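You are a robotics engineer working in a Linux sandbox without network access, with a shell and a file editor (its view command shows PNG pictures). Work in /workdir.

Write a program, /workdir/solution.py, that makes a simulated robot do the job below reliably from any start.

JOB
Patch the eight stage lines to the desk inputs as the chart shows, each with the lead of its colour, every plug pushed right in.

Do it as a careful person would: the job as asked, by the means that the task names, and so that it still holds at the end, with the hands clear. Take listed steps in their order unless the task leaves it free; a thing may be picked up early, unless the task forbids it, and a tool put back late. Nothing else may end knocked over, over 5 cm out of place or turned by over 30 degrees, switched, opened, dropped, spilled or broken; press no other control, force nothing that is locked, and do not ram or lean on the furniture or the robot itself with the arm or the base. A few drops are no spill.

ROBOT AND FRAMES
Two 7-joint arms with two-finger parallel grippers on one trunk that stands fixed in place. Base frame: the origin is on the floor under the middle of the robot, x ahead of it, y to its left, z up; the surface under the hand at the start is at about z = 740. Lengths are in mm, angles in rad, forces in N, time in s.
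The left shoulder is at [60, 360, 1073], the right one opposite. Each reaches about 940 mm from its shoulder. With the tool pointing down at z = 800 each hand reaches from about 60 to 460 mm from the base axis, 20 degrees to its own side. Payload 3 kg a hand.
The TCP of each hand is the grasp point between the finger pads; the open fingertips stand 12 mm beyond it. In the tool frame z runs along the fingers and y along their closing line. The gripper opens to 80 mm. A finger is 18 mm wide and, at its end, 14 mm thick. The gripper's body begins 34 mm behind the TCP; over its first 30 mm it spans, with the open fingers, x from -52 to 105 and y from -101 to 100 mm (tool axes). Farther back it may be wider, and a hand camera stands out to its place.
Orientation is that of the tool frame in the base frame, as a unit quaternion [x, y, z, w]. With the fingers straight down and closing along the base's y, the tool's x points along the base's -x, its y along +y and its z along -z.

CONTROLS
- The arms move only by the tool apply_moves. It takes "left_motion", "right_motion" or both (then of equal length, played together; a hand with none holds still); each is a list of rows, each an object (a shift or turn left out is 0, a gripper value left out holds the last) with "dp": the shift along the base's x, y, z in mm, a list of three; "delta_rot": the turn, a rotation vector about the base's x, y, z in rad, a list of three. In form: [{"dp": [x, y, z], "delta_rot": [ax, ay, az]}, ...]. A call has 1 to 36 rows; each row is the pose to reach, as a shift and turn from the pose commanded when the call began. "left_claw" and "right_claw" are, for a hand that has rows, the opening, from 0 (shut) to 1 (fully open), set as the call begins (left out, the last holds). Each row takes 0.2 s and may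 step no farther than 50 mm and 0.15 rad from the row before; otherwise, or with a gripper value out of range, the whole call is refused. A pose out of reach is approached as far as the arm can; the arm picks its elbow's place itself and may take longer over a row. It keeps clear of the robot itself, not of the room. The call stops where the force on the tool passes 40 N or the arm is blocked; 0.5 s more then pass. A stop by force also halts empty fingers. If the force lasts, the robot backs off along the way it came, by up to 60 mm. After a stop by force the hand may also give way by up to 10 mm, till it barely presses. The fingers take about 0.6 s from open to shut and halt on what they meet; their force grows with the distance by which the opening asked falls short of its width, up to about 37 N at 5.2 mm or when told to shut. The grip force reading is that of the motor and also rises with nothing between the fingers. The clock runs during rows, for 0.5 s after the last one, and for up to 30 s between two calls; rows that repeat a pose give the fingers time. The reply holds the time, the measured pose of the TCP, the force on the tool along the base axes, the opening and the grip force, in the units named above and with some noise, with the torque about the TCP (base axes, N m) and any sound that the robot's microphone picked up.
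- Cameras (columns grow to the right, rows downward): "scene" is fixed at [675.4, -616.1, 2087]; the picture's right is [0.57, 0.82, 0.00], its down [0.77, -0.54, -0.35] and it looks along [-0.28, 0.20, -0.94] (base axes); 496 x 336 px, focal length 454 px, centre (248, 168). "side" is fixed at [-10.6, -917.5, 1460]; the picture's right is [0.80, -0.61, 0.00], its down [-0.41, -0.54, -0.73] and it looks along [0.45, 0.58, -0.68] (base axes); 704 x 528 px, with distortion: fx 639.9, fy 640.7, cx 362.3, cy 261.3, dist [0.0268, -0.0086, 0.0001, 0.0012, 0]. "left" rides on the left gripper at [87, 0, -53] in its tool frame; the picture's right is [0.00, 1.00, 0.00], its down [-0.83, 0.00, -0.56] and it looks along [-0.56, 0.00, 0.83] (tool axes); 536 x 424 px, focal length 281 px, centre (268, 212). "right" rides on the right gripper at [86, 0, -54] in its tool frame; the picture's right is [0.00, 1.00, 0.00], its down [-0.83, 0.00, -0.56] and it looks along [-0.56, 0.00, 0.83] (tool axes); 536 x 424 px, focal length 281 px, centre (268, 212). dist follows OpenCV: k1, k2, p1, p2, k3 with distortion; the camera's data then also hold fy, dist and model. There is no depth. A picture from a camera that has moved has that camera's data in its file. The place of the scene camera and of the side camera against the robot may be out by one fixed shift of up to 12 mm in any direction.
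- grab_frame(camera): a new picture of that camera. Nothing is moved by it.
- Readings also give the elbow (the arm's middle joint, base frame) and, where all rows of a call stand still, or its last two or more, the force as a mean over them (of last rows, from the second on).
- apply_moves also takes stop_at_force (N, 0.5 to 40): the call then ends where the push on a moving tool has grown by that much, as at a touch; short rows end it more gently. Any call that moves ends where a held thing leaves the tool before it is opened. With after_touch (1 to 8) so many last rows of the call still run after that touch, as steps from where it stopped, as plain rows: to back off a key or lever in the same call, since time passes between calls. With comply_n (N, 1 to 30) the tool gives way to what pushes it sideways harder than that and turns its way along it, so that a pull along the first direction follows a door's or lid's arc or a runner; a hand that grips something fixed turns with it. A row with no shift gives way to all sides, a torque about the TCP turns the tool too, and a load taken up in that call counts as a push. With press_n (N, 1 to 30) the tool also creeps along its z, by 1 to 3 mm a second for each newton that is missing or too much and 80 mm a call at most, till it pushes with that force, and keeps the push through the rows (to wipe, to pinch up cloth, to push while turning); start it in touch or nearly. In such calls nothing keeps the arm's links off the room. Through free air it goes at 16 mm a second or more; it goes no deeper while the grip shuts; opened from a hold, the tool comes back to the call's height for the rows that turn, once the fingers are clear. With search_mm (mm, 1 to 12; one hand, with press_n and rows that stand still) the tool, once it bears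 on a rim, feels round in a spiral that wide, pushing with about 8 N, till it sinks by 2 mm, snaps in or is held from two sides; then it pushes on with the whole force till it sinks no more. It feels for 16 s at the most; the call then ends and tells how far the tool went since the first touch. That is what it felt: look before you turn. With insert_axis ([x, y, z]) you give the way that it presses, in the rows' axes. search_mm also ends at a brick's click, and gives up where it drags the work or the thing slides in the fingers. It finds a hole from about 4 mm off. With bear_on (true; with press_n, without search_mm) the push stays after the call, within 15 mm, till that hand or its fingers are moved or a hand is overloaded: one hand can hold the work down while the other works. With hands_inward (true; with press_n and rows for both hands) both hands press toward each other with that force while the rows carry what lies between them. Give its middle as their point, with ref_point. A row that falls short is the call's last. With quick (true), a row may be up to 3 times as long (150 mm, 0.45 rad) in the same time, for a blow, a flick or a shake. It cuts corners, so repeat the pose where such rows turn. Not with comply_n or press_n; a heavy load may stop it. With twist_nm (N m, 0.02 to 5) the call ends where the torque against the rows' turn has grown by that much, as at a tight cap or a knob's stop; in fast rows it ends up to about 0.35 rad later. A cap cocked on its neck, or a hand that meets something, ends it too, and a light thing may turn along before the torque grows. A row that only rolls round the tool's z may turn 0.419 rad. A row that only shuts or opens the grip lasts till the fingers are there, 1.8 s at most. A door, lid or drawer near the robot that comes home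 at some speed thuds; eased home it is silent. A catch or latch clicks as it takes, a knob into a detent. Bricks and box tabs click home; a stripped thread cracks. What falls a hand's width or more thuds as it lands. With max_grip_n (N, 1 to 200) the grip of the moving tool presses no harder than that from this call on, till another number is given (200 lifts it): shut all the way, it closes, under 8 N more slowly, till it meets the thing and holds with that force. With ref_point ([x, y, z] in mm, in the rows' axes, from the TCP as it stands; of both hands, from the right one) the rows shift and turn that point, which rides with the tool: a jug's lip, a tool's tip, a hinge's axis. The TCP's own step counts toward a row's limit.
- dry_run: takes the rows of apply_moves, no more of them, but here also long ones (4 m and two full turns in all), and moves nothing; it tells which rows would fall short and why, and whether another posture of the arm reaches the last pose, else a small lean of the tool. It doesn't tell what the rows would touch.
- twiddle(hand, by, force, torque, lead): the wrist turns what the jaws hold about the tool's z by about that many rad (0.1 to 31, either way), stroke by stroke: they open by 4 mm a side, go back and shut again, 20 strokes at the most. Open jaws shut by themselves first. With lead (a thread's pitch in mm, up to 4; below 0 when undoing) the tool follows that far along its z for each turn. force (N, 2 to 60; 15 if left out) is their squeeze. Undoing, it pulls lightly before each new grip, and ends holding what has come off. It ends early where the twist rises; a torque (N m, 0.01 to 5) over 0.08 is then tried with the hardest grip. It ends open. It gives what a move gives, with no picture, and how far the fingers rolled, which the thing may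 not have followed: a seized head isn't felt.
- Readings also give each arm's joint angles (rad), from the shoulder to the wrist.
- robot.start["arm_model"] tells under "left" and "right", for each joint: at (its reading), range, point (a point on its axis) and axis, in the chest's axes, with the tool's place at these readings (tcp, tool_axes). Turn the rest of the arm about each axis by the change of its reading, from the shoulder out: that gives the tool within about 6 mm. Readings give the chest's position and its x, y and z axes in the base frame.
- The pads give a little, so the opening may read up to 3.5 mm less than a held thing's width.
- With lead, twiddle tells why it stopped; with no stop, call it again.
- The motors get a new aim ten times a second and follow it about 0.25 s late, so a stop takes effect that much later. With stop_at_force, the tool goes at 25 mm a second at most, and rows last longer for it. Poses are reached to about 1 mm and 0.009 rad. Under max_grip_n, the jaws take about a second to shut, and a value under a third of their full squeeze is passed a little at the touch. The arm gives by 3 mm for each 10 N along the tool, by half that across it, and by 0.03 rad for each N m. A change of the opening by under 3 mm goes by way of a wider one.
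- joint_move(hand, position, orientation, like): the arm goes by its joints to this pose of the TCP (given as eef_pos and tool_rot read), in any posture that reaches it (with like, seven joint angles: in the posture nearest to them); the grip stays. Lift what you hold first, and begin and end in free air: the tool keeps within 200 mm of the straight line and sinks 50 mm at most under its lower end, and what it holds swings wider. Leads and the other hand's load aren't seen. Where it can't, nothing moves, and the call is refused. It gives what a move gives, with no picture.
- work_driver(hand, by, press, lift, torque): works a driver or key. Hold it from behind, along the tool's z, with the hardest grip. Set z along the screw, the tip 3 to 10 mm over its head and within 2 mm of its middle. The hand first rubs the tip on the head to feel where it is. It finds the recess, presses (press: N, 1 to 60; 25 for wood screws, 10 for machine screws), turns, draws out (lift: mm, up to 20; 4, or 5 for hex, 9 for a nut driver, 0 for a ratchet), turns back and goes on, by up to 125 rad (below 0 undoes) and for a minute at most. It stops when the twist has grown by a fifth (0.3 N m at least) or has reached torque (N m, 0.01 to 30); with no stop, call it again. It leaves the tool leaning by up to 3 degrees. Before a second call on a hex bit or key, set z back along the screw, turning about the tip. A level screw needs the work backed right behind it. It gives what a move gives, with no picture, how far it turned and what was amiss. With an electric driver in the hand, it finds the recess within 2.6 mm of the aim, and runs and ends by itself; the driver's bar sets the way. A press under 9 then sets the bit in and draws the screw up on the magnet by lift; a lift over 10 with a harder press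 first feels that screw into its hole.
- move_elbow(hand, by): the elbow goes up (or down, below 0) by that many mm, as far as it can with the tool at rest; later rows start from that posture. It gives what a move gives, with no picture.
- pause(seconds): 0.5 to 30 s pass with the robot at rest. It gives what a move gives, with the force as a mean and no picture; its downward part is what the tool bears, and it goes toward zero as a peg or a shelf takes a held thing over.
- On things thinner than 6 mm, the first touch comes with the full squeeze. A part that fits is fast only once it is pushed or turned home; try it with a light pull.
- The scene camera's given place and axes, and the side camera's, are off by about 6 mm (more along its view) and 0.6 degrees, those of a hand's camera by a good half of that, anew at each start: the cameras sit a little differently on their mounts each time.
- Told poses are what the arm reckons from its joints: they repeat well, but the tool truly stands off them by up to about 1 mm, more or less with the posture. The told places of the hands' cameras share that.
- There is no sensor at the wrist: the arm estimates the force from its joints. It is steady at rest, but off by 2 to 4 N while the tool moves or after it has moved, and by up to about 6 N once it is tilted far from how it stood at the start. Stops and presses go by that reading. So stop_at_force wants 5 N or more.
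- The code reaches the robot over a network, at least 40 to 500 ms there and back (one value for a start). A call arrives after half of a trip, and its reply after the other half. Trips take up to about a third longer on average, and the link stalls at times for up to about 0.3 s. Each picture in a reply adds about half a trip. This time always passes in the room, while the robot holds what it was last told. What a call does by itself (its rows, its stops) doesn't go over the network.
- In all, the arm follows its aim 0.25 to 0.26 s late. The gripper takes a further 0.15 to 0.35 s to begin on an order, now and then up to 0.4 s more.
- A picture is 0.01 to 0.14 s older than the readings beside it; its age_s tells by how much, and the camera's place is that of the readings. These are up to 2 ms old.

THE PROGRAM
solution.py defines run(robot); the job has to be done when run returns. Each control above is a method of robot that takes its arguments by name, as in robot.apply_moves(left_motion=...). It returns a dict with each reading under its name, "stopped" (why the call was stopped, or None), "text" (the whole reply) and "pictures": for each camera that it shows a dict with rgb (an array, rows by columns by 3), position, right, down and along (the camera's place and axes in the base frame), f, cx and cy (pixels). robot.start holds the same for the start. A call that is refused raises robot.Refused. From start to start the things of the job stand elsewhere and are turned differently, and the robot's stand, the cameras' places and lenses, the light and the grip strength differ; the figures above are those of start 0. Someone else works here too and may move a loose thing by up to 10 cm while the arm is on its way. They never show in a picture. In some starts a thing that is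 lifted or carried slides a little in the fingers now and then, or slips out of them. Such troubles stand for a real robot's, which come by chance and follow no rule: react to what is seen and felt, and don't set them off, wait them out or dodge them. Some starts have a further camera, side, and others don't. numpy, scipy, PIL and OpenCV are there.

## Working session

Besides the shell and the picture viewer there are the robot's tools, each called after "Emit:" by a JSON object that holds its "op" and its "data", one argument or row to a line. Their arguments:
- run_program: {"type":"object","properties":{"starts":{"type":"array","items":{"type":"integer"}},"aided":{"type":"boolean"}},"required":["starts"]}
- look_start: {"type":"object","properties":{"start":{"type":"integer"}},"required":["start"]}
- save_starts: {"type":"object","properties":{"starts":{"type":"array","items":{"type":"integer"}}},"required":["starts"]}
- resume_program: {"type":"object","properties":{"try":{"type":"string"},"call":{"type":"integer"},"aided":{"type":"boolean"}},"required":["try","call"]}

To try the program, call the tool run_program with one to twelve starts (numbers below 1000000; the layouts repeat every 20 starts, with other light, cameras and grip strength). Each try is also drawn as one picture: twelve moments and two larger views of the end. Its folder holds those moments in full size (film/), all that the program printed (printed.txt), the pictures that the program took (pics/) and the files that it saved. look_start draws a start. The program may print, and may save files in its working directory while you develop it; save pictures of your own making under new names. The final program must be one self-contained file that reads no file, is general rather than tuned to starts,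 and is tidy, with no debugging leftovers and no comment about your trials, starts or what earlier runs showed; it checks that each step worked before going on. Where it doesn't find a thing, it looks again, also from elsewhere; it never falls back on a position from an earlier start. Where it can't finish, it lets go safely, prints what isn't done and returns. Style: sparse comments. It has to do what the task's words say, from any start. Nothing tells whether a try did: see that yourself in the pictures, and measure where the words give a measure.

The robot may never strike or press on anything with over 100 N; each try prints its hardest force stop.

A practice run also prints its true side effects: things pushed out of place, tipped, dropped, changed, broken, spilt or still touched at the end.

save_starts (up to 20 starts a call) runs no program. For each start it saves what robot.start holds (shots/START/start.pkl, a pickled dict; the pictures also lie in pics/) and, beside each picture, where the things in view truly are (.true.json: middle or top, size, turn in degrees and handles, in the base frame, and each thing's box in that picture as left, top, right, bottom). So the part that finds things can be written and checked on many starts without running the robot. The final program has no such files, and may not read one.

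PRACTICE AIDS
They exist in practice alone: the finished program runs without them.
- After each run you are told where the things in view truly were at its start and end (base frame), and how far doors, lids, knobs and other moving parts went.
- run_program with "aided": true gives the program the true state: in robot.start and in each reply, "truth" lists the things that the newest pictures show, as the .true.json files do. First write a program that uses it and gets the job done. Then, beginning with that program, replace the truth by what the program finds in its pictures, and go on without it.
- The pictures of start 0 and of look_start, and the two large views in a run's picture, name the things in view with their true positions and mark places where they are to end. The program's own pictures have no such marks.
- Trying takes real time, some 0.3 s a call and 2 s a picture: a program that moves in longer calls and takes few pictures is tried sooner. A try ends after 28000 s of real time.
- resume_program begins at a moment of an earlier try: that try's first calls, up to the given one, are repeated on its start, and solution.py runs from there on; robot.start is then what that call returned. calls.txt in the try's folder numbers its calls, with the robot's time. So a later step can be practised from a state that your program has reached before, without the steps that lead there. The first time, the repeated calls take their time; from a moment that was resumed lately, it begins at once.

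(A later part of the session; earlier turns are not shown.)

View /workdir/tmp/o.png

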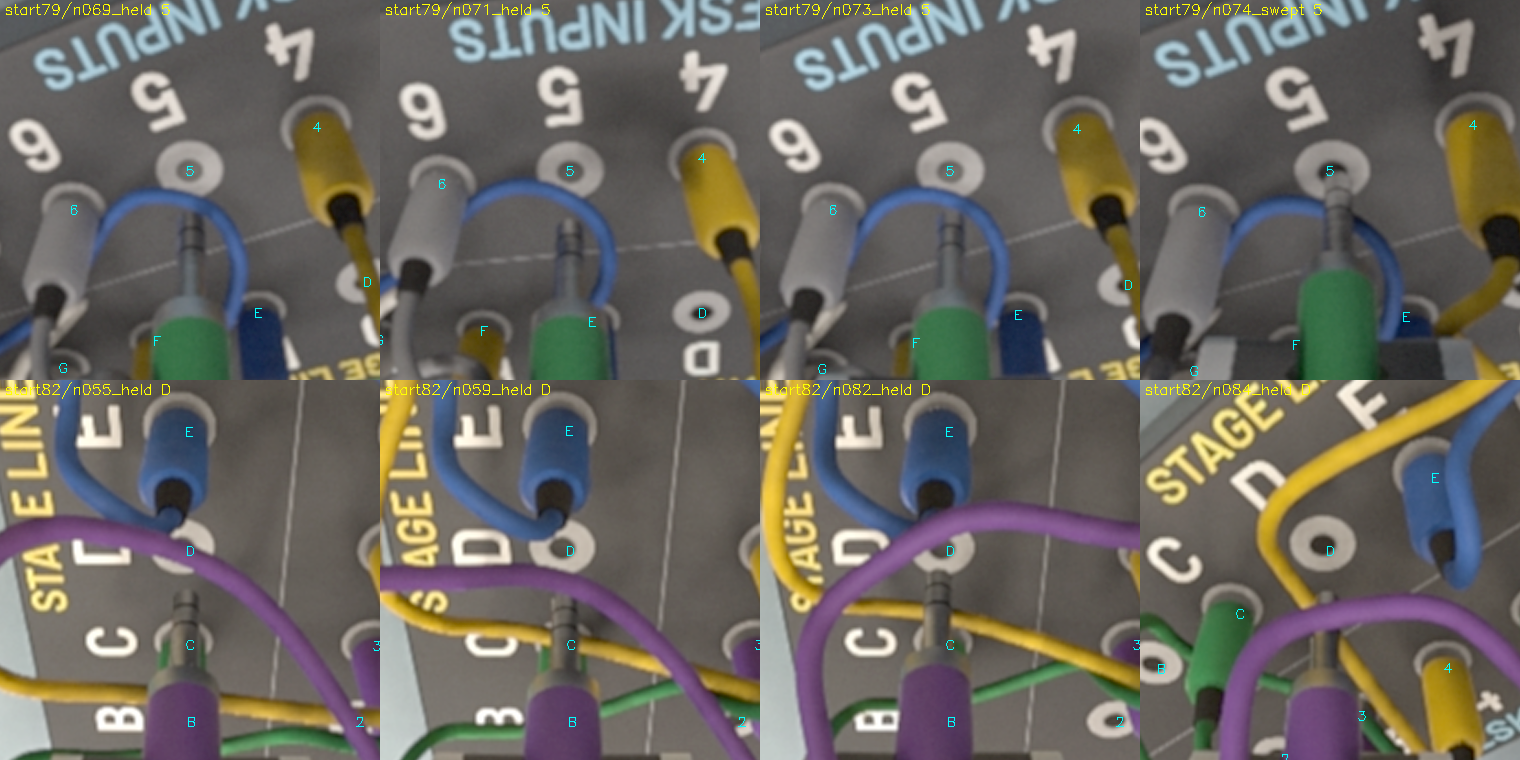

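```bash
cd /workdir && wc -l src/*.py && cat src/a_head.py && cat build.sh
```

```text
  245 src/a_head.py
  246 src/b_see.py
  113 src/c_hand.py
  785 src/d_job.py
   83 src/z_debug.py
 1472 total
"""Patch the stage lines to the desk inputs as the chart shows.

The right arm picks each plug off the board, swings it upright between the
fingers against the wall of the patch box, measures it in the hand camera and
presses it into its jack. Lengths are in mm.
"""
from collections import namedtuple
from contextlib import suppress
from itertools import product

import cv2
import numpy as np
from scipy.optimize import least_squares, linear_sum_assignment
from scipy.spatial.transform import Rotation

UP = np.array([0.0, 0.0, 1.0])

# The patch box in its own frame: x from the desk row to the stage row, z = 0 at the jacks' rims.
PANEL_Z = 797.5
BOARD = -48.5
BOX_SIDE, BOX_END = 74.0, 149.0
BOARD_EDGE, BOARD_THICKNESS = -183.0, 8.0
CHART_FOOT, CHART_END, CHART_LEAN = 148.0, 190.0, np.radians(25)
PITCH, RING_R = 34.0, 8.5
JACKS = np.array([[x, (3.5 - k) * PITCH, 0.0] for x in (28.0, -28.0) for k in range(8)])
JACK_NAMES = 'ABCDEFGH12345678'

# A plug, measured from its tip.
SHAFT_R, BARREL_R = 3.175, 7.0
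SHAFT_END, COLLAR_END, BARREL_END, BOOT_END = 30.0, 35.0, 64.0, 72.0
SHAFT_RINGS = (7.8, 13.8)
GRIP_AT = 56.5
PAD_DEPTH = 6.0

PALETTE = {
    'red': (200, 42, 36), 'orange': (228, 112, 38), 'yellow': (222, 175, 35), 'green': (48, 142, 62),
    'blue': (40, 80, 178), 'purple': (118, 60, 160), 'white': (222, 220, 214), 'grey': (135, 135, 133),
}


def unit(v):
    v = np.asarray(v, float)
    return v / np.maximum(np.linalg.norm(v, axis=-1, keepdims=True), 1e-9)


def turn(vec):
    return Rotation.from_rotvec(vec).as_matrix()


def turn_between(a, b):
    return Rotation.from_matrix(b @ a.T).as_rotvec()


def tool(yaw, tilt=0.0, roll=0.0):
    """Tool axes (degrees). Yaw 0 has the camera toward the robot; tilt raises the camera."""
    yaw, tilt, roll = np.radians([yaw, tilt, roll])
    return turn([0, 0, yaw]) @ turn([0, tilt, 0]) @ turn([roll, 0, 0]) @ np.diag([-1.0, 1.0, -1.0])


def opponent(rgb):
    """Log brightness and two log colour differences, which shadows hardly change."""
    lg = np.log(np.asarray(rgb, np.float32) + 14.0)
    r, g, b = lg[..., 0], lg[..., 1], lg[..., 2]
    return np.stack([(r + g + b) / 3, r - g, (r + g) / 2 - b], -1)


class View:
    """A picture with its camera's place, corrected by the error of the camera's mount."""

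    def __init__(self, pic, mount=None):
        self.rgb = np.ascontiguousarray(pic['rgb'])
        self.f = float(pic['f'])
        self.centre = np.array([pic['cx'], pic['cy']], float) - 0.5
        self.told_pos = np.array(pic['position'], float)
        self.told_axes = np.column_stack([pic['right'], pic['down'], pic['along']]).astype(float)
        self.feat = cv2.GaussianBlur(opponent(self.rgb), (0, 0), 0.7)
        self.remount(np.zeros(6) if mount is None else mount)

    def remount(self, mount):
        self.pos = self.told_pos + self.told_axes @ mount[:3]
        self.axes = self.told_axes @ turn(mount[3:])

    def project(self, points):
        c = (np.asarray(points, float) - self.pos) @ self.axes
        return self.centre + self.f * c[..., :2] / np.maximum(c[..., 2:], 1.0)

    def inside(self, points, margin=2):
        uv = self.project(points)
        size = np.array(self.rgb.shape[1::-1])
        return np.all((uv >= margin) & (uv < size - margin), -1)

    def sample(self, points, image=None):
        image = self.feat if image is None else image
        uv = self.project(points).astype(np.float32)
        flat = uv.reshape(uv.shape[0], -1, 2)
        out = cv2.remap(image, flat, None, cv2.INTER_LINEAR, borderMode=cv2.BORDER_REPLICATE)
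        return out.reshape(uv.shape[:-1] + image.shape[2:])


def plane_grid(centre, half, step):
    """Points of a level square; rows run along x, columns along y."""
    t = np.arange(-half, half + step / 2, step)
    x, y = np.meshgrid(t, t, indexing='ij')
    return np.asarray(centre, float) + np.stack([x, y, 0 * x], -1)


class Box:
    def __init__(self, origin, yaw):
        self.origin, self.yaw = np.array(origin, float), float(yaw)
        self.axes = turn([0, 0, np.radians(yaw)])

    def world(self, p):
        return self.origin + np.asarray(p, float) @ self.axes.T

    def local(self, p):
        return (np.asarray(p, float) - self.origin) @ self.axes

    def tool(self, yaw, tilt=0.0, roll=0.0):
        return tool(self.yaw + yaw, tilt, roll)


def find_box(view, around):
    """Best match of two rows of bright rings on a dark panel; returns (score up to 1, box)."""
    step = 2.0
    grid = plane_grid([around[0], around[1], PANEL_Z], 480, step)
    light = view.sample(grid)[..., 0]
    r = np.linalg.norm(plane_grid([0, 0, 0], 18, step), axis=-1)
    disc, halo = (r > 3) & (r < RING_R), (r > RING_R + 2) & (r < RING_R + 6)
    rings = cv2.filter2D(light, -1, (disc / disc.sum() - halo / halo.sum()).astype(np.float32))
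    rings = np.clip(rings / 0.45, -1, 1) * view.inside(grid)
    gaps = np.vstack([JACKS + [0, PITCH / 2, 0], JACKS[[7, 15]] - [0, PITCH / 2, 0], JACKS[:8] * [0.3, 1, 1]])
    pad = 80
    rings = np.pad(rings, pad).astype(np.float32)
    bright = np.maximum(rings, 0)
    n = len(grid)
    best = (-1.0, None)
    for yaw in np.arange(-45, 46, 1.5):
        score = np.zeros((n, n), np.float32)
        for points, image, sign in ((JACKS, rings, 1), (gaps, bright, -1)):
            for i, j, _ in np.rint(points @ turn([0, 0, np.radians(yaw)]).T / step).astype(int) + pad:
                score += image[i:i + n, j:j + n] * np.float32(sign / len(points))
        i = np.unravel_index(np.argmax(score), score.shape)
        if score[i] > best[0]:
            best = (float(score[i]), Box(grid[i], yaw))
    return best


def ring_centre(view, guess, reach):
    """Centre of the jack's ring within `reach` of the guess, on the guess's level, or None."""
    step = 0.5
    grid = plane_grid(guess, reach + RING_R + 3, step)
    if not view.inside(guess, 12):
        return None
    light = view.sample(grid)[..., 0]
    r = np.linalg.norm(plane_grid([0, 0, 0], RING_R + 3, step), axis=-1)
    on, off = (r > 5) & (r < RING_R - 0.5), (r > RING_R + 0.5) & (r < RING_R + 3)
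    score = cv2.filter2D(light, -1, (on / on.sum() - off / off.sum()).astype(np.float32))
    score[np.linalg.norm(grid - guess, axis=-1) > reach] = -1
    centre = grid[np.unravel_index(np.argmax(score), score.shape)]
    angle = np.linspace(0, 2 * np.pi, 36, endpoint=False)
    rays = np.stack([np.cos(angle), np.sin(angle), 0 * angle], -1)
    radii = np.arange(RING_R - 2.5, RING_R + 2.6, 0.2)
    points = centre + rays[:, None] * radii[:, None]
    profile = np.exp(view.sample(points)[..., 0])
    fall = np.maximum(profile[:, :-1] - profile[:, 1:], 0) ** 2
    edge = fall @ (radii[:-1] + 0.1) / (fall.sum(1) + 1e-9)
    good = (profile[:, :4].mean(1) > 1.25 * profile[:, -4:].mean(1)) & view.inside(points[:, -1])
    design = np.column_stack([rays[:, :2], np.ones(len(rays))])
    for limit in (0.9, 0.5, 0.4):
        if good.sum() < 24:
            return None
        fit = np.linalg.lstsq(design[good], edge[good], rcond=None)[0]
        good &= np.abs(design @ fit - edge) < limit
    if good.sum() < 24 or abs(fit[2] - RING_R) > 1.4:
        return None
    return centre + [fit[0], fit[1], 0.0]


def calibrate(views, box):
    """Fit the camera's mount and the box to the rings in several views; returns (mount, box, error)."""
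    x = np.r_[np.zeros(6), box.origin, box.yaw]
    for reach in (12.0, 4.0, 2.5):
        jacks = Box(x[6:9], x[9]).world(JACKS)
        sights = []
        for view in views:
            view.remount(x[:6])
            found = [(k, ring_centre(view, jack, reach)) for k, jack in enumerate(jacks)]
            found = [(k, c) for k, c in found if c is not None]
            if len(found) >= 4:
                sights.append((view, [k for k, _ in found], view.project([c for _, c in found])))
        if len(sights) < 3:
            return np.zeros(6), box, np.inf

        def errors(x):
            jacks = Box(x[6:9], x[9]).world(JACKS)
            out = [x[:3] / 15, x[3:6] / 0.03]
            for view, index, uv in sights:
                view.remount(x[:6])
                out.append((view.project(jacks[index]) - uv).ravel())
            return np.concatenate(out)

        fit = least_squares(errors, x, loss='soft_l1', f_scale=0.7, x_scale=[1, 1, 1, .01, .01, .01, 1, 1, 1, .3])
        x = fit.x
    for view in views:
        view.remount(x[:6])
    return x[:6], Box(x[6:9], x[9]), float(np.sqrt(np.mean(fit.fun[6:] ** 2)))


def panel_print(view, box, margin=0):
    """The lettering and rings of the box's panel as seen from above, 1 mm a pixel, and where it is in view."""
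    x, y = np.mgrid[6 - BOX_SIDE - margin:BOX_SIDE + margin - 5, 6 - BOX_END - margin:BOX_END + margin - 5]
    grid = box.world(np.stack([x, y, 0 * x - 1], -1))
    light = np.ascontiguousarray(view.sample(grid)[..., 0])
    detail = cv2.GaussianBlur(light, (0, 0), 0.7) - cv2.GaussianBlur(light, (0, 0), 3.0)
    seen = view.inside(grid, 4).astype(np.float32)
    return np.clip(detail, -0.25, 0.25) * seen, seen


def panel_lettering(views, box):
    """The panel's print as the views agree on it, without the jacks."""
    prints = np.ma.stack([np.ma.masked_array(image, seen == 0) for image, seen in (panel_print(v, box) for v in views)])
    x, y = np.mgrid[6 - BOX_SIDE:BOX_SIDE - 5, 6 - BOX_END:BOX_END - 5]
    apart = np.hypot(x[..., None] - JACKS[:, 0], y[..., None] - JACKS[:, 1]).min(-1)
    return (np.ma.median(prints, 0).filled(0) * (apart > RING_R + 5)).astype(np.float32)


def match_panel(view, box, template, margin, yaws):
    """Where the panel's print lies best, near the box's last place; returns (likeness up to 1, box)."""
    def summit(a, b, c):
        return 0.5 * (a - c) / min(a - 2 * b + c, -1e-9)

    found = []
    for yaw in yaws:
        turned = Box(box.origin, box.yaw + yaw)
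        image, seen = panel_print(view, turned, margin)
        shown = np.maximum(cv2.matchTemplate(seen, template ** 2, cv2.TM_CCORR), 0.25 * (template ** 2).sum())
        like = cv2.matchTemplate(image, template, cv2.TM_CCORR) / shown
        i, j = np.add(np.unravel_index(np.argmax(like[1:-1, 1:-1]), np.subtract(like.shape, 2)), 1)
        shift = np.clip([summit(*like[i - 1:i + 2, j]), summit(*like[i, j - 1:j + 2])], -1, 1) + [i, j] - margin
        found.append(np.r_[like[i, j], turned.world([*shift, 0]), turned.yaw])
    found = np.array(found)
    k = 1 + np.argmax(found[1:-1, 0])
    at = k + np.clip(summit(*found[k - 1:k + 2, 0]), -1, 1)
    best = [np.interp(at, np.arange(len(found)), column) for column in found.T]
    return best[0], Box(best[1:4], best[4])
#!/bin/bash
cd /workdir; cat src/a_head.py src/b_see.py src/c_hand.py src/d_job.py > solution.py
if [ "$1" != final ]; then cat src/z_debug.py >> solution.py; echo "_SIDE_NOTES = ($1)" >> solution.py; echo "_VARIANTS = {$2}" >> solution.py; cat $3 /dev/null >> solution.py
else python3 - <<'PY'
import re
s=open('solution.py').read()
s=s.replace("    def note(self, *what):\n        pass\n\n","")
s=re.sub(r'(?m)^ *self\.note\(.*\n','',s)
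open('solution.py','w').write(s)
PY
fi
python3 -c "import ast;ast.parse(open('solution.py').read())"
```

```bash
cd /workdir && cat src/d_job.py | head -420
```

```text
LANE_X = -125.0
CARRY_Z, CLEAR_Z, CROSS_Z = 360.0, 170.0, 145.0
LIGHT_GRIP, FULL_GRIP = 12, 200
TRAIL_YAW, FAR_YAW, BACK_YAW = -60, 110, 90
OPEN_X = -146.0
FAIR_GRIP, WORST_GRIP = 5.5, 10.5
SURE = 0.5
LOOSE = 4.0
LOOSE_GIVE = 2.5
SEATED_Z = GRIP_AT + 4 - SHAFT_END
PRESSED_Z = (40.0, 75.0)
SWEEP_R = 18.0
# For a plug that a cable blocks: how far to turn the hand, and from which side to sweep.
RETRIES = ((50, None), (0, 90), (-50, 270), (75, 0), (0, 180), (-100, 45), (50, 225))

Grip = namedtuple('Grip', 'cost pos rot yaw tilt opening')

# How a lead's first plug is brought in: the x along which the other one is trailed, and the yaw at the jack.
Style = namedtuple('Style', 'trail_x yaw')
IN_THE_OPEN, ALONG_THE_WALL, UNDER_A_LOOP = Style(-120, -70), Style(-128, -70), Style(-100, -22)


class Trouble(Exception):
    """A step did not work."""


class OutOfReach(Trouble):
    """A loose plug cannot be taken from where it is."""


class Lost(Trouble):
    """A lead is nowhere to be seen."""


def toward_camera(yaw):
    return -np.array([np.cos(np.radians(yaw)), np.sin(np.radians(yaw)), 0.0])


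class Job:
    """Places are in the box's frame; a station is (place, yaw, tilt)."""

    def __init__(self, robot):
        self.robot = robot
        self.hand = Hand(robot, 'right')
        self.mount = np.zeros(6)
        self.box = self.desk = self.chart = self.lettering = None
        self.last_seen = {colour: [] for colour in PALETTE}
        self.seated = {}
        self.blocked, self.tugged = set(), set()
        self.missed = []
        self.carrying = False

    def note(self, *what):
        pass

    # Moving

    def here(self):
        return self.box.local(self.hand.pos)

    def station(self):
        x, y, z = self.hand.rot[:, 0] @ self.box.axes
        return self.here(), (np.degrees(np.arctan2(-y, -x)) + 135) % 360 - 135, np.degrees(np.arcsin(z))

    def pose(self, place, yaw, tilt=0.0):
        return eased(self.box.world(place), self.box.tool(yaw, tilt))

    def route(self, *stations):
        """Poses from here through the stations, turning the wrist by way of the yaws between."""
        poses, last = [], np.r_[self.station()]
        for station in stations:
            goal = np.r_[tuple(station)]
            count = int(np.ceil(max(np.linalg.norm((goal - last)[:3]) / 140, abs(goal[3] - last[3]) / 24, 1)))
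            poses += [self.pose(p[:3], p[3], p[4]) for p in np.linspace(last, goal, count + 1)[1:]]
            last = goal
        return poses

    def move(self, *poses, **options):
        if not self.hand.go(*poses, **options):
            raise Trouble('the arm did not get there')

    def creep(self, *stations, limit=8):
        """Go slowly; False where something holds the hand back."""
        return self.hand.go(*self.route(*stations), stop_at_force=limit)

    def fly(self, goal, yaw, tilt=0.0, **options):
        """Take the empty hand to a station by way of a level above the leads."""
        if self.here()[2] < CLEAR_Z - 15:
            self.rise()
        over = np.r_[goal[:2], max(goal[2], CLEAR_Z)]
        self.move(*self.route((over, yaw, tilt)), **options)
        if goal[2] < over[2] and not self.creep((goal, yaw, tilt), limit=14):
            raise Trouble('the hand met something on its way down')

    def rise(self):
        """Lift the hand; where a lead has caught on it, sink, and turn or tip the hand back to shed it."""
        (x, y, _), yaw, tilt = self.station()
        turns, tips = [(0, 45, 0), (0, 95, 0)], [(50, 0, 40)]
        ways = tips + turns if self.carrying else turns + tips
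        for ahead, swing, tip in ways + [(0, -45, 0), (85, 30, 45), (85, -40, 45), (-35, 0, -10)]:
            place, now, tilt = self.station()
            if self.creep((np.r_[place[:2], max(place[2], CLEAR_Z)], now, tilt), limit=5):
                return
            self.note('snag', self.look(), [], self.here(), self.hand.read('force'))
            near = {colour for jack, colour in self.seated.items() if abs(JACKS[jack, 1] - y) < 55}
            self.tugged.update(jack for jack, colour in self.seated.items() if colour in near)
            aside = [x, y, 0] + ahead * toward_camera(yaw + swing)
            floor = 62 if self.over_box(aside, 25) else 35
            aside[2] = max(self.here()[2] - 25 - tip, floor)
            self.creep((aside, np.clip(yaw + swing, -95, 200), tip), limit=7)
        self.creep(([x, y, 80], yaw, 0), ([x, y, CLEAR_Z], yaw, 0), limit=25)

    def unwind(self):
        """Bring the elbow back over the shoulder if the arm has wound itself round."""
        if abs(self.hand.read('joint angles')[2]) > 1.2:
            self.fly([-70, np.clip(self.here()[1], -100, 100), 280], 0)
            bearing = float(np.arctan2(*(self.hand.pos - SHOULDER)[1::-1]))
            self.hand.swing_to(self.hand.pos, self.hand.rot, [bearing / 2, -0.4, bearing / 2, 2.5, 0.0, 1.0, bearing])

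    # Seeing

    def look(self):
        return View(self.hand.picture(), self.mount)

    def survey(self):
        """Find the box and the leads, calibrate the hand camera and read the chart."""
        Hand(self.robot, 'left').go(([330, 560, 1130], tool(0)))
        for y in (-280, -140, -420, -280):
            self.hand.go(([410, y, 1100], tool(0)))
            view = self.look()
            score, self.box = find_box(view, [500, y])
            if score > 0.5 and self.measure(view):
                break
        else:
            raise Trouble('the patch box is not in sight')
        for place, tilt in (([0, 0, 205], -22), ([-30, 40, 230], -18), ([20, -40, 190], -28), ([-40, 0, 260], -10)):
            self.fly(place, 0, tilt)
            self.chart = read_chart(self.look())
            if self.chart:
                return
        raise Trouble('the chart cannot be read')

    def measure(self, first_view):
        views = [first_view]
        for station in (([20, 0, 110], 0, 15), ([0, 60, 110], -60, 0), ([10, 230, 170], 0, 20),
                        ([0, 90, 95], 90, 0), ([0, -70, 95], 90, 0), ([10, -230, 170], 0, 20)):
            self.move(*self.route(station), opening=80)
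            views.append(self.look())
        # The first fit may be a whole jack off; it corrects the camera, and with that the search is sure.
        calibrate(views, self.box)
        mount, box, error = calibrate(views, find_box(first_view, self.box.origin)[1])
        self.note('survey', error, mount, box.origin)
        if error > 0.8:
            return False
        self.mount, self.box, self.desk = mount, box, box
        self.lettering = panel_lettering(views, box)
        for colour in PALETTE:
            found = [p for view, y in ((views[3], 240), (views[6], -240))
                     for p in self.plugs_in([view], colour, [-20, y, BOARD], 220)]
            self.last_seen[colour] = sorted(found, key=lambda p: -p.score)[:2]
        return True

    def box_in(self, view):
        """The box as this view shows it; if it has been shifted, that is its place from now on."""
        shown = panel_print(view, self.box)[1].mean()
        if shown < 0.45:
            return self.box
        like, box = match_panel(view, self.box, self.lettering, 7, np.arange(-2.5, 2.6, 0.5))
        if like < 0.2 and shown > 0.75:
            like, box = match_panel(view, self.box, self.lettering, 130, np.arange(-40, 41, 2))
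        self.note('    box', round(shown, 2), round(like, 2), self.box.local(box.origin), round(box.yaw - self.box.yaw, 2))
        if like < 0.3:
            return self.box
        if np.linalg.norm(box.world(JACKS) - self.box.world(JACKS), axis=1).max() > 4:
            self.box = box
            self.note('BOX MOVED', self.desk.local(box.origin), box.yaw - self.desk.yaw)
        return box

    def clearance(self, points, others=()):
        """Least distance from points to the box, the plugs in it, the chart and some loose plugs."""
        x, y, z = self.desk.local(points).T
        gap = np.maximum((CHART_FOOT - x) * np.cos(CHART_LEAN) + (z - BOARD) * np.sin(CHART_LEAN), np.abs(y) - CHART_END)
        x, y, z = self.box.local(points).T
        gap = np.minimum(gap, np.max([np.abs(x) - BOX_SIDE, np.abs(y) - BOX_END, z + 1], 0))
        for jack in self.seated:
            beside = np.hypot(x - JACKS[jack, 0], y - JACKS[jack, 1]) - BARREL_R
            gap = np.minimum(gap, np.maximum(beside, z - (BOOT_END - SHAFT_END)))
        for plug in others:
            s = np.clip((points - plug.tip) @ plug.axis, 0, BOOT_END)
            radius = np.where((s > SHAFT_END - 4) & (s < BARREL_END + 4), BARREL_R, SHAFT_R)
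            gap = np.minimum(gap, np.linalg.norm(points - plug.at(s), axis=1) - radius + LOOSE_GIVE)
        return gap.min()

    def plugs_in(self, views, colour, around, half, **options):
        """Loose plugs of a colour that the views show, best first."""
        good = []
        for plug in find_plugs(views, self.box.world(around), half, colour, **options):
            feat, brighter = barrel_colour(views[-1], plug)
            white, grey = (0.8, (0.42, 0.9)) if self.on_box(plug) else (0.3, (-0.6, 0.42))
            shade = {'white': brighter > white, 'grey': grey[0] < brighter < grey[1]}.get(colour, True)
            in_sight = self.clearance(np.linspace(plug.middle, views[-1].pos, 80)) > 1
            hue = colour_misfit(feat, colour) <= min(1, *(colour_misfit(feat, other) for other in PALETTE))
            if plug.score > 0.42 and hue and shade and in_sight:
                good.append(plug)
        return good

    def plugs_about(self, view, colour, spot, half, **options):
        """Loose plugs on the board or on the box, each on the level that fits it better; best first."""
        on_box = [p for p in self.plugs_in([view], colour, [0, 0, 0], BOX_END + 30, **options)
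                  if p.score > 0.51 and self.on_box(p) and not self.in_jack(view, p)]
        found = self.plugs_in([view], colour, [*spot, BOARD], half, **options) + on_box
        return distinct(view, found)

    def on_box(self, plug):
        place = self.box.local(plug.at(SHAFT_END + 5))
        return self.over_box(place, 5) and place[2] > BOARD / 4

    def in_jack(self, view, plug):
        """Whether what looks like a loose plug is one that stands in a jack."""
        alike = ('white', 'grey') if plug.colour in ('white', 'grey') else (plug.colour,)
        return any(apart(view, plug.middle, self.box.world(JACKS[jack] + 20 * UP)) < 14
                   for jack, colour in self.seated.items() if colour in alike)

    def misses(self, plug):
        return sum(np.linalg.norm(plug.middle - spot) < 12 for spot in self.missed)

    def find_lead(self, colour):
        """The plug of a loose lead that is the easier to take; a doubtful one only if there is no other."""
        def merit(plug):
            return plug.score - 0.05 * self.misses(plug) - 0.06 * self.on_box(plug)

        spots = [self.box.local(plug.middle)[:2] for plug in self.last_seen[colour]]
        found = []
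        for x, y in spots + [(LANE_X, 150), (LANE_X, -100), (0, 250), (0, -250), (40, 0), (LANE_X, 330), (LANE_X, -300)]:
            self.fly([np.clip(x + 40, -90, 40), y, CLEAR_Z], 0, 25, opening=80)
            view = self.look()
            self.box_in(view)
            seen = self.plugs_about(view, colour, (x, y), 240)
            if max(map(merit, seen), default=0) < SURE:
                seen += self.plugs_about(view, colour, (x, y), 240, slopes=(0.25, 0.5))
            found = sorted(distinct(view, found + seen), key=merit, reverse=True)[:2]
            self.note('lead', view, found)
            if found and merit(found[0]) > SURE:
                break
        if not found:
            raise Lost('the lead is not in sight')
        self.last_seen[colour] = found
        return min(found, key=lambda p: min(self.grips(p)[0].cost, WORST_GRIP) + 4 * self.misses(p) - 8 * p.score
                   + 3 * (p.score < SURE) + 2 * self.on_box(p) + abs(self.box.local(p.middle)[0]) / 100)

    def find_partner(self, colour, anchor):
        """The loose plug of a lead whose other plug is in the anchor jack."""
        def merit(plug):
            place = self.box.local(plug.middle)
            within = 30 < np.linalg.norm((place - JACKS[anchor])[:2]) < 280 and place[0] > BOARD_EDGE - 38
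            return within * (plug.score - 0.25 * (place[0] > -BOX_SIDE) - 0.1 * self.misses(plug))

        y = JACKS[anchor, 1]
        for place, yaw in (([-90, y + 110, CLEAR_Z], 0), ([-90, y - 60, CLEAR_Z], 0), ([-110, y + 120, CLEAR_Z], 90),
                           ([60, y, CLEAR_Z + 30], 0)):
            self.fly(place, yaw, 25, opening=80)
            view = self.look()
            self.box_in(view)
            found = self.plugs_about(view, colour, (place[0] - 35, y), 300, slopes=(0.05, 0.4, 0.8), count=8)
            found = sorted((p for p in found if merit(p) > 0.3), key=merit, reverse=True)
            self.note('partner', view, found)
            if found:
                return found[0]
        raise OutOfReach('the second plug is not in sight')

    def inspect(self, jacks, enough):
        """How far the plug in each of these jacks stands out of it; None where no view shows it."""
        views, lifts = [], {}
        for jack in jacks:
            for yaw in (0, -45, 45, 90, -85, 140, None):
                evidence, lift = standing_out(views, self.box.world(JACKS[jack]), self.seated[jack])
                if evidence > enough * (2 if lift > LOOSE else 1) or yaw is None:
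                    break
                with suppress(Trouble):
                    self.fly(JACKS[jack] + 85 * toward_camera(yaw) + CLEAR_Z * UP, yaw, 5, opening=80)
                views.append(self.look())
                self.box_in(views[-1])
                self.note('inspect', views[-1], [])
            lifts[jack] = lift if evidence else None
            self.note('    stands', JACK_NAMES[jack], round(evidence, 2), lift)
        return lifts

    # Handling

    @staticmethod
    def over_box(place, margin=0):
        return abs(place[0]) < BOX_SIDE + margin and abs(place[1]) < BOX_END + margin

    def grip_at(self, aim, yaw, tilt, roll, opening, floor, others, cost):
        """The grip at a point that keeps the fingertips above the floor; want of room adds to its cost."""
        yaw = (yaw + 125) % 360 - 125
        rot = self.box.tool(yaw, tilt, roll)
        aim = aim - rot[:, 2] * (PAD_DEPTH - 1.5)
        fingers = FINGER_POINTS[opening] @ rot.T
        x, _, z = self.desk.local(aim + fingers).T
        least = max(floor - (z + BOARD_THICKNESS * (x < BOARD_EDGE)).min(), 0)
        cost += abs(roll) / 10 + max(42 - opening, 0) / 25 + (opening < 20) + max(abs(yaw + self.box.yaw - 35) - 135, 0) / 12
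        grips = []
        for back in (least, least + 1.2, least + 2.5):
            pos = aim - rot[:, 2] * back
            body = pos + HAND_POINTS @ rot.T
            room = min(self.clearance(body), self.box.local(body)[:, 2].min() - BOARD - 8)
            tight = 3 * max(1.5 - room, 0) + 2 * max(3 - self.clearance(pos + fingers, others), 0)
            folded = max(218 - wrist_room(pos - 20 * rot[:, 2], rot), 0) / 5
            grips.append(Grip(cost + tight + folded + 0.35 * max(back - 1.5, 0) ** 2, pos, rot, yaw, tilt, opening))
            if room > 1.5:
                break
        return min(grips, key=lambda g: g.cost)

    def lie(self, plug):
        """The yaw that has the camera on a plug's cable side, the plug's slope and the level under it."""
        x, y, z = plug.axis @ self.box.axes
        return np.degrees(np.arctan2(-y, -x)), np.degrees(np.arcsin(z)), 0.0 if self.on_box(plug) else BOARD

    def grips(self, plug, others=()):
        """Ways to grip a plug with the camera on the cable's side, best first."""
        heading, slope, ground = self.lie(plug)
        grips = []
        for skew, droop, roll in product((0, -15, 15, -30, 30), (0, -6, 12, 26, 42), (0, -4, 4, -8, 8, -14, 14, -21, 21)):
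            cost = (abs(skew) + abs(droop)) / 14 + 0.6 * (skew > 0)
            grips += [self.grip_at(plug.at(GRIP_AT), heading + skew, min(slope, 30) - droop, roll, opening, ground + 0.8,
                                   others, cost) for opening in ((46,) if skew else (42, 26, 21, 18))]
            if grips[0].cost < 0.1:
                break
        return sorted(grips, key=lambda g: g.cost)

    def rough_grips(self, plug, others):
        """Ways to get enough hold of a plug to move it: from the tip's side, or by the ends of its barrel."""
        heading, _, ground = self.lie(plug)
        across, tilts = unit(np.cross(UP, plug.axis)), (0, -12, 12, -25, 25)
        grips = [self.grip_at(plug.at(s), heading + skew, tilt, roll, opening, ground + 0.8, others, abs(tilt) / 14)
                 for s, skew, tilt, roll, opening in product((42, 55), (0, 180), tilts, (0, -8, 8, -16, 16), (26, 21))]
        top = np.r_[plug.at(47)[:2], self.box.origin[2] + ground + 2 * BARREL_R]
        grips += [self.grip_at(top + aside * across, heading + side * (90 + skew), tilt, 0, 52,
                               ground + 9.2, others, 2 + (abs(tilt) + abs(skew)) / 14 + abs(aside) / 4)
                  for side, skew, aside, tilt in product((1, -1), (0, -15, 15, -30, 30), (0, -4, 4, -7, 7), tilts)]
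        return sorted(grips, key=lambda g: g.cost)

    def look_closely(self, plug):
        """A plug and its neighbours as a look from its side and one along it show them."""
        place, grip = self.box.local(plug.middle), self.grips(plug)[0]
        above = self.box.local(grip.pos) + 115 * UP
        self.fly(above, grip.yaw - np.copysign(75, grip.yaw), -5, opening=42)
        side = self.look()
        self.note('side', side, [])
        if not self.creep((above, grip.yaw, np.clip(grip.tilt, 0, 15)), limit=10):
            raise Trouble('the hand met something above the plug')
        view = self.look()
        around = np.r_[place[:2], 0 if self.on_box(plug) else BOARD]
        lifts = (-BOARD_THICKNESS, 0, 10) if place[0] < BOARD_EDGE + 25 else (0, 10)
        for views in ([side, view], [view], [side]):
            alike = self.plugs_in(views, plug.colour, around, 60, slopes=(0, 0.14, 0.3, 0.55, 0.8),
                                  lifts=lifts if len(views) > 1 else (0,), count=4)
            near = [p for p in alike if np.linalg.norm((p.middle - plug.middle)[:2]) < 22 and p.axis @ plug.axis > 0.5]
            if near:
                break
        self.note('pick', view, near)
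        if not near:
            raise Trouble('the plug is not where it was seen')
        others = alike + [p for p in find_plugs([view], self.box.world(around), 70) if p.score > 0.52]
        return near[0], [p for p in others if np.linalg.norm((p.middle - near[0].middle)[:2]) > 14]

    def take(self, grips, worst):
        """Shut the fingers lightly in the first of these grips that the arm can reach; False if there is none."""
        for grip in [g for g in grips if g.cost < worst][:15]:
            if abs(grip.yaw - self.station()[1]) > 65:
                self.fly(self.box.local(grip.pos) + 115 * UP, grip.yaw)
            way = [eased(grip.pos + 90 * UP, grip.rot), eased(grip.pos - 50 * grip.rot[:, 2], grip.rot),
                   (grip.pos - 20 * grip.rot[:, 2], grip.rot), (grip.pos, grip.rot)]
            if self.hand.can_reach(*way):
                break
        else:
            self.note('no grip', [round(g.cost, 1) for g in grips[:1]])
            return False
        self.note('grip', round(grip.cost, 1), self.box.local(grip.pos), np.array(grip[3:]))
        self.hand.go(*way, opening=grip.opening, stop_at_force=12)
        if np.linalg.norm(self.hand.measured()[0] - grip.pos) > 4 and 40 < grip.opening < 50:
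            self.hand.go(*way[-2:], opening=grip.opening - 17, stop_at_force=12)
        if np.linalg.norm(self.hand.measured()[0] - grip.pos) > 5:
            raise Trouble('the hand met something above the plug')
        if not self.hand.go(opening=0, max_grip_n=LIGHT_GRIP):
            self.hand.shift(UP, opening=0, hold=5)
        self.carrying = self.hand.read('gripper_width') > 11
        return True

    def handy_turn(self, plug):
        """By how much to turn a plug that is put down in the open, so that it is easy to grip there."""
        def effort(swing):
            axis = self.box.axes @ toward_camera(heading + swing)
            awkward = max(abs((heading + swing + 155) % 360 - 180) - 85, 0)
            return self.grips(Plug(spot - 50 * axis, axis))[0].cost + abs(swing) / 30 + awkward / 10

        heading, yaw = self.lie(plug)[0], self.station()[1]
        spot = self.box.world([OPEN_X, self.box.local(plug.middle)[1], BOARD + BARREL_R])
        return min((swing for swing in range(-125, 126, 25) if -95 <= yaw + swing <= 190), key=effort)

    def pick(self, plug):
        """Grip a plug by its barrel. One that lies badly is only taken hold of, to be put down in the open."""
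        self.missed.append(plug.middle)
        plug, others = self.look_closely(plug)
        grips = self.grips(plug, others)
        if not self.take(grips, FAIR_GRIP):
            if self.take(self.rough_grips(plug, others), WORST_GRIP):
                self.note('rough', self.look(), [])
                self.let_go(self.handy_turn(plug))
                raise Trouble('the plug had to be moved first')
            if not self.take(grips, WORST_GRIP):
                raise OutOfReach('the plug lies where the hand cannot grip it')
        if self.hand.read('gripper_width') > 15:
            self.hand.shift(12 * UP + 8 * plug.axis, hold=4, stop_at_force=8)
        self.check_hold()
        self.missed.clear()
```

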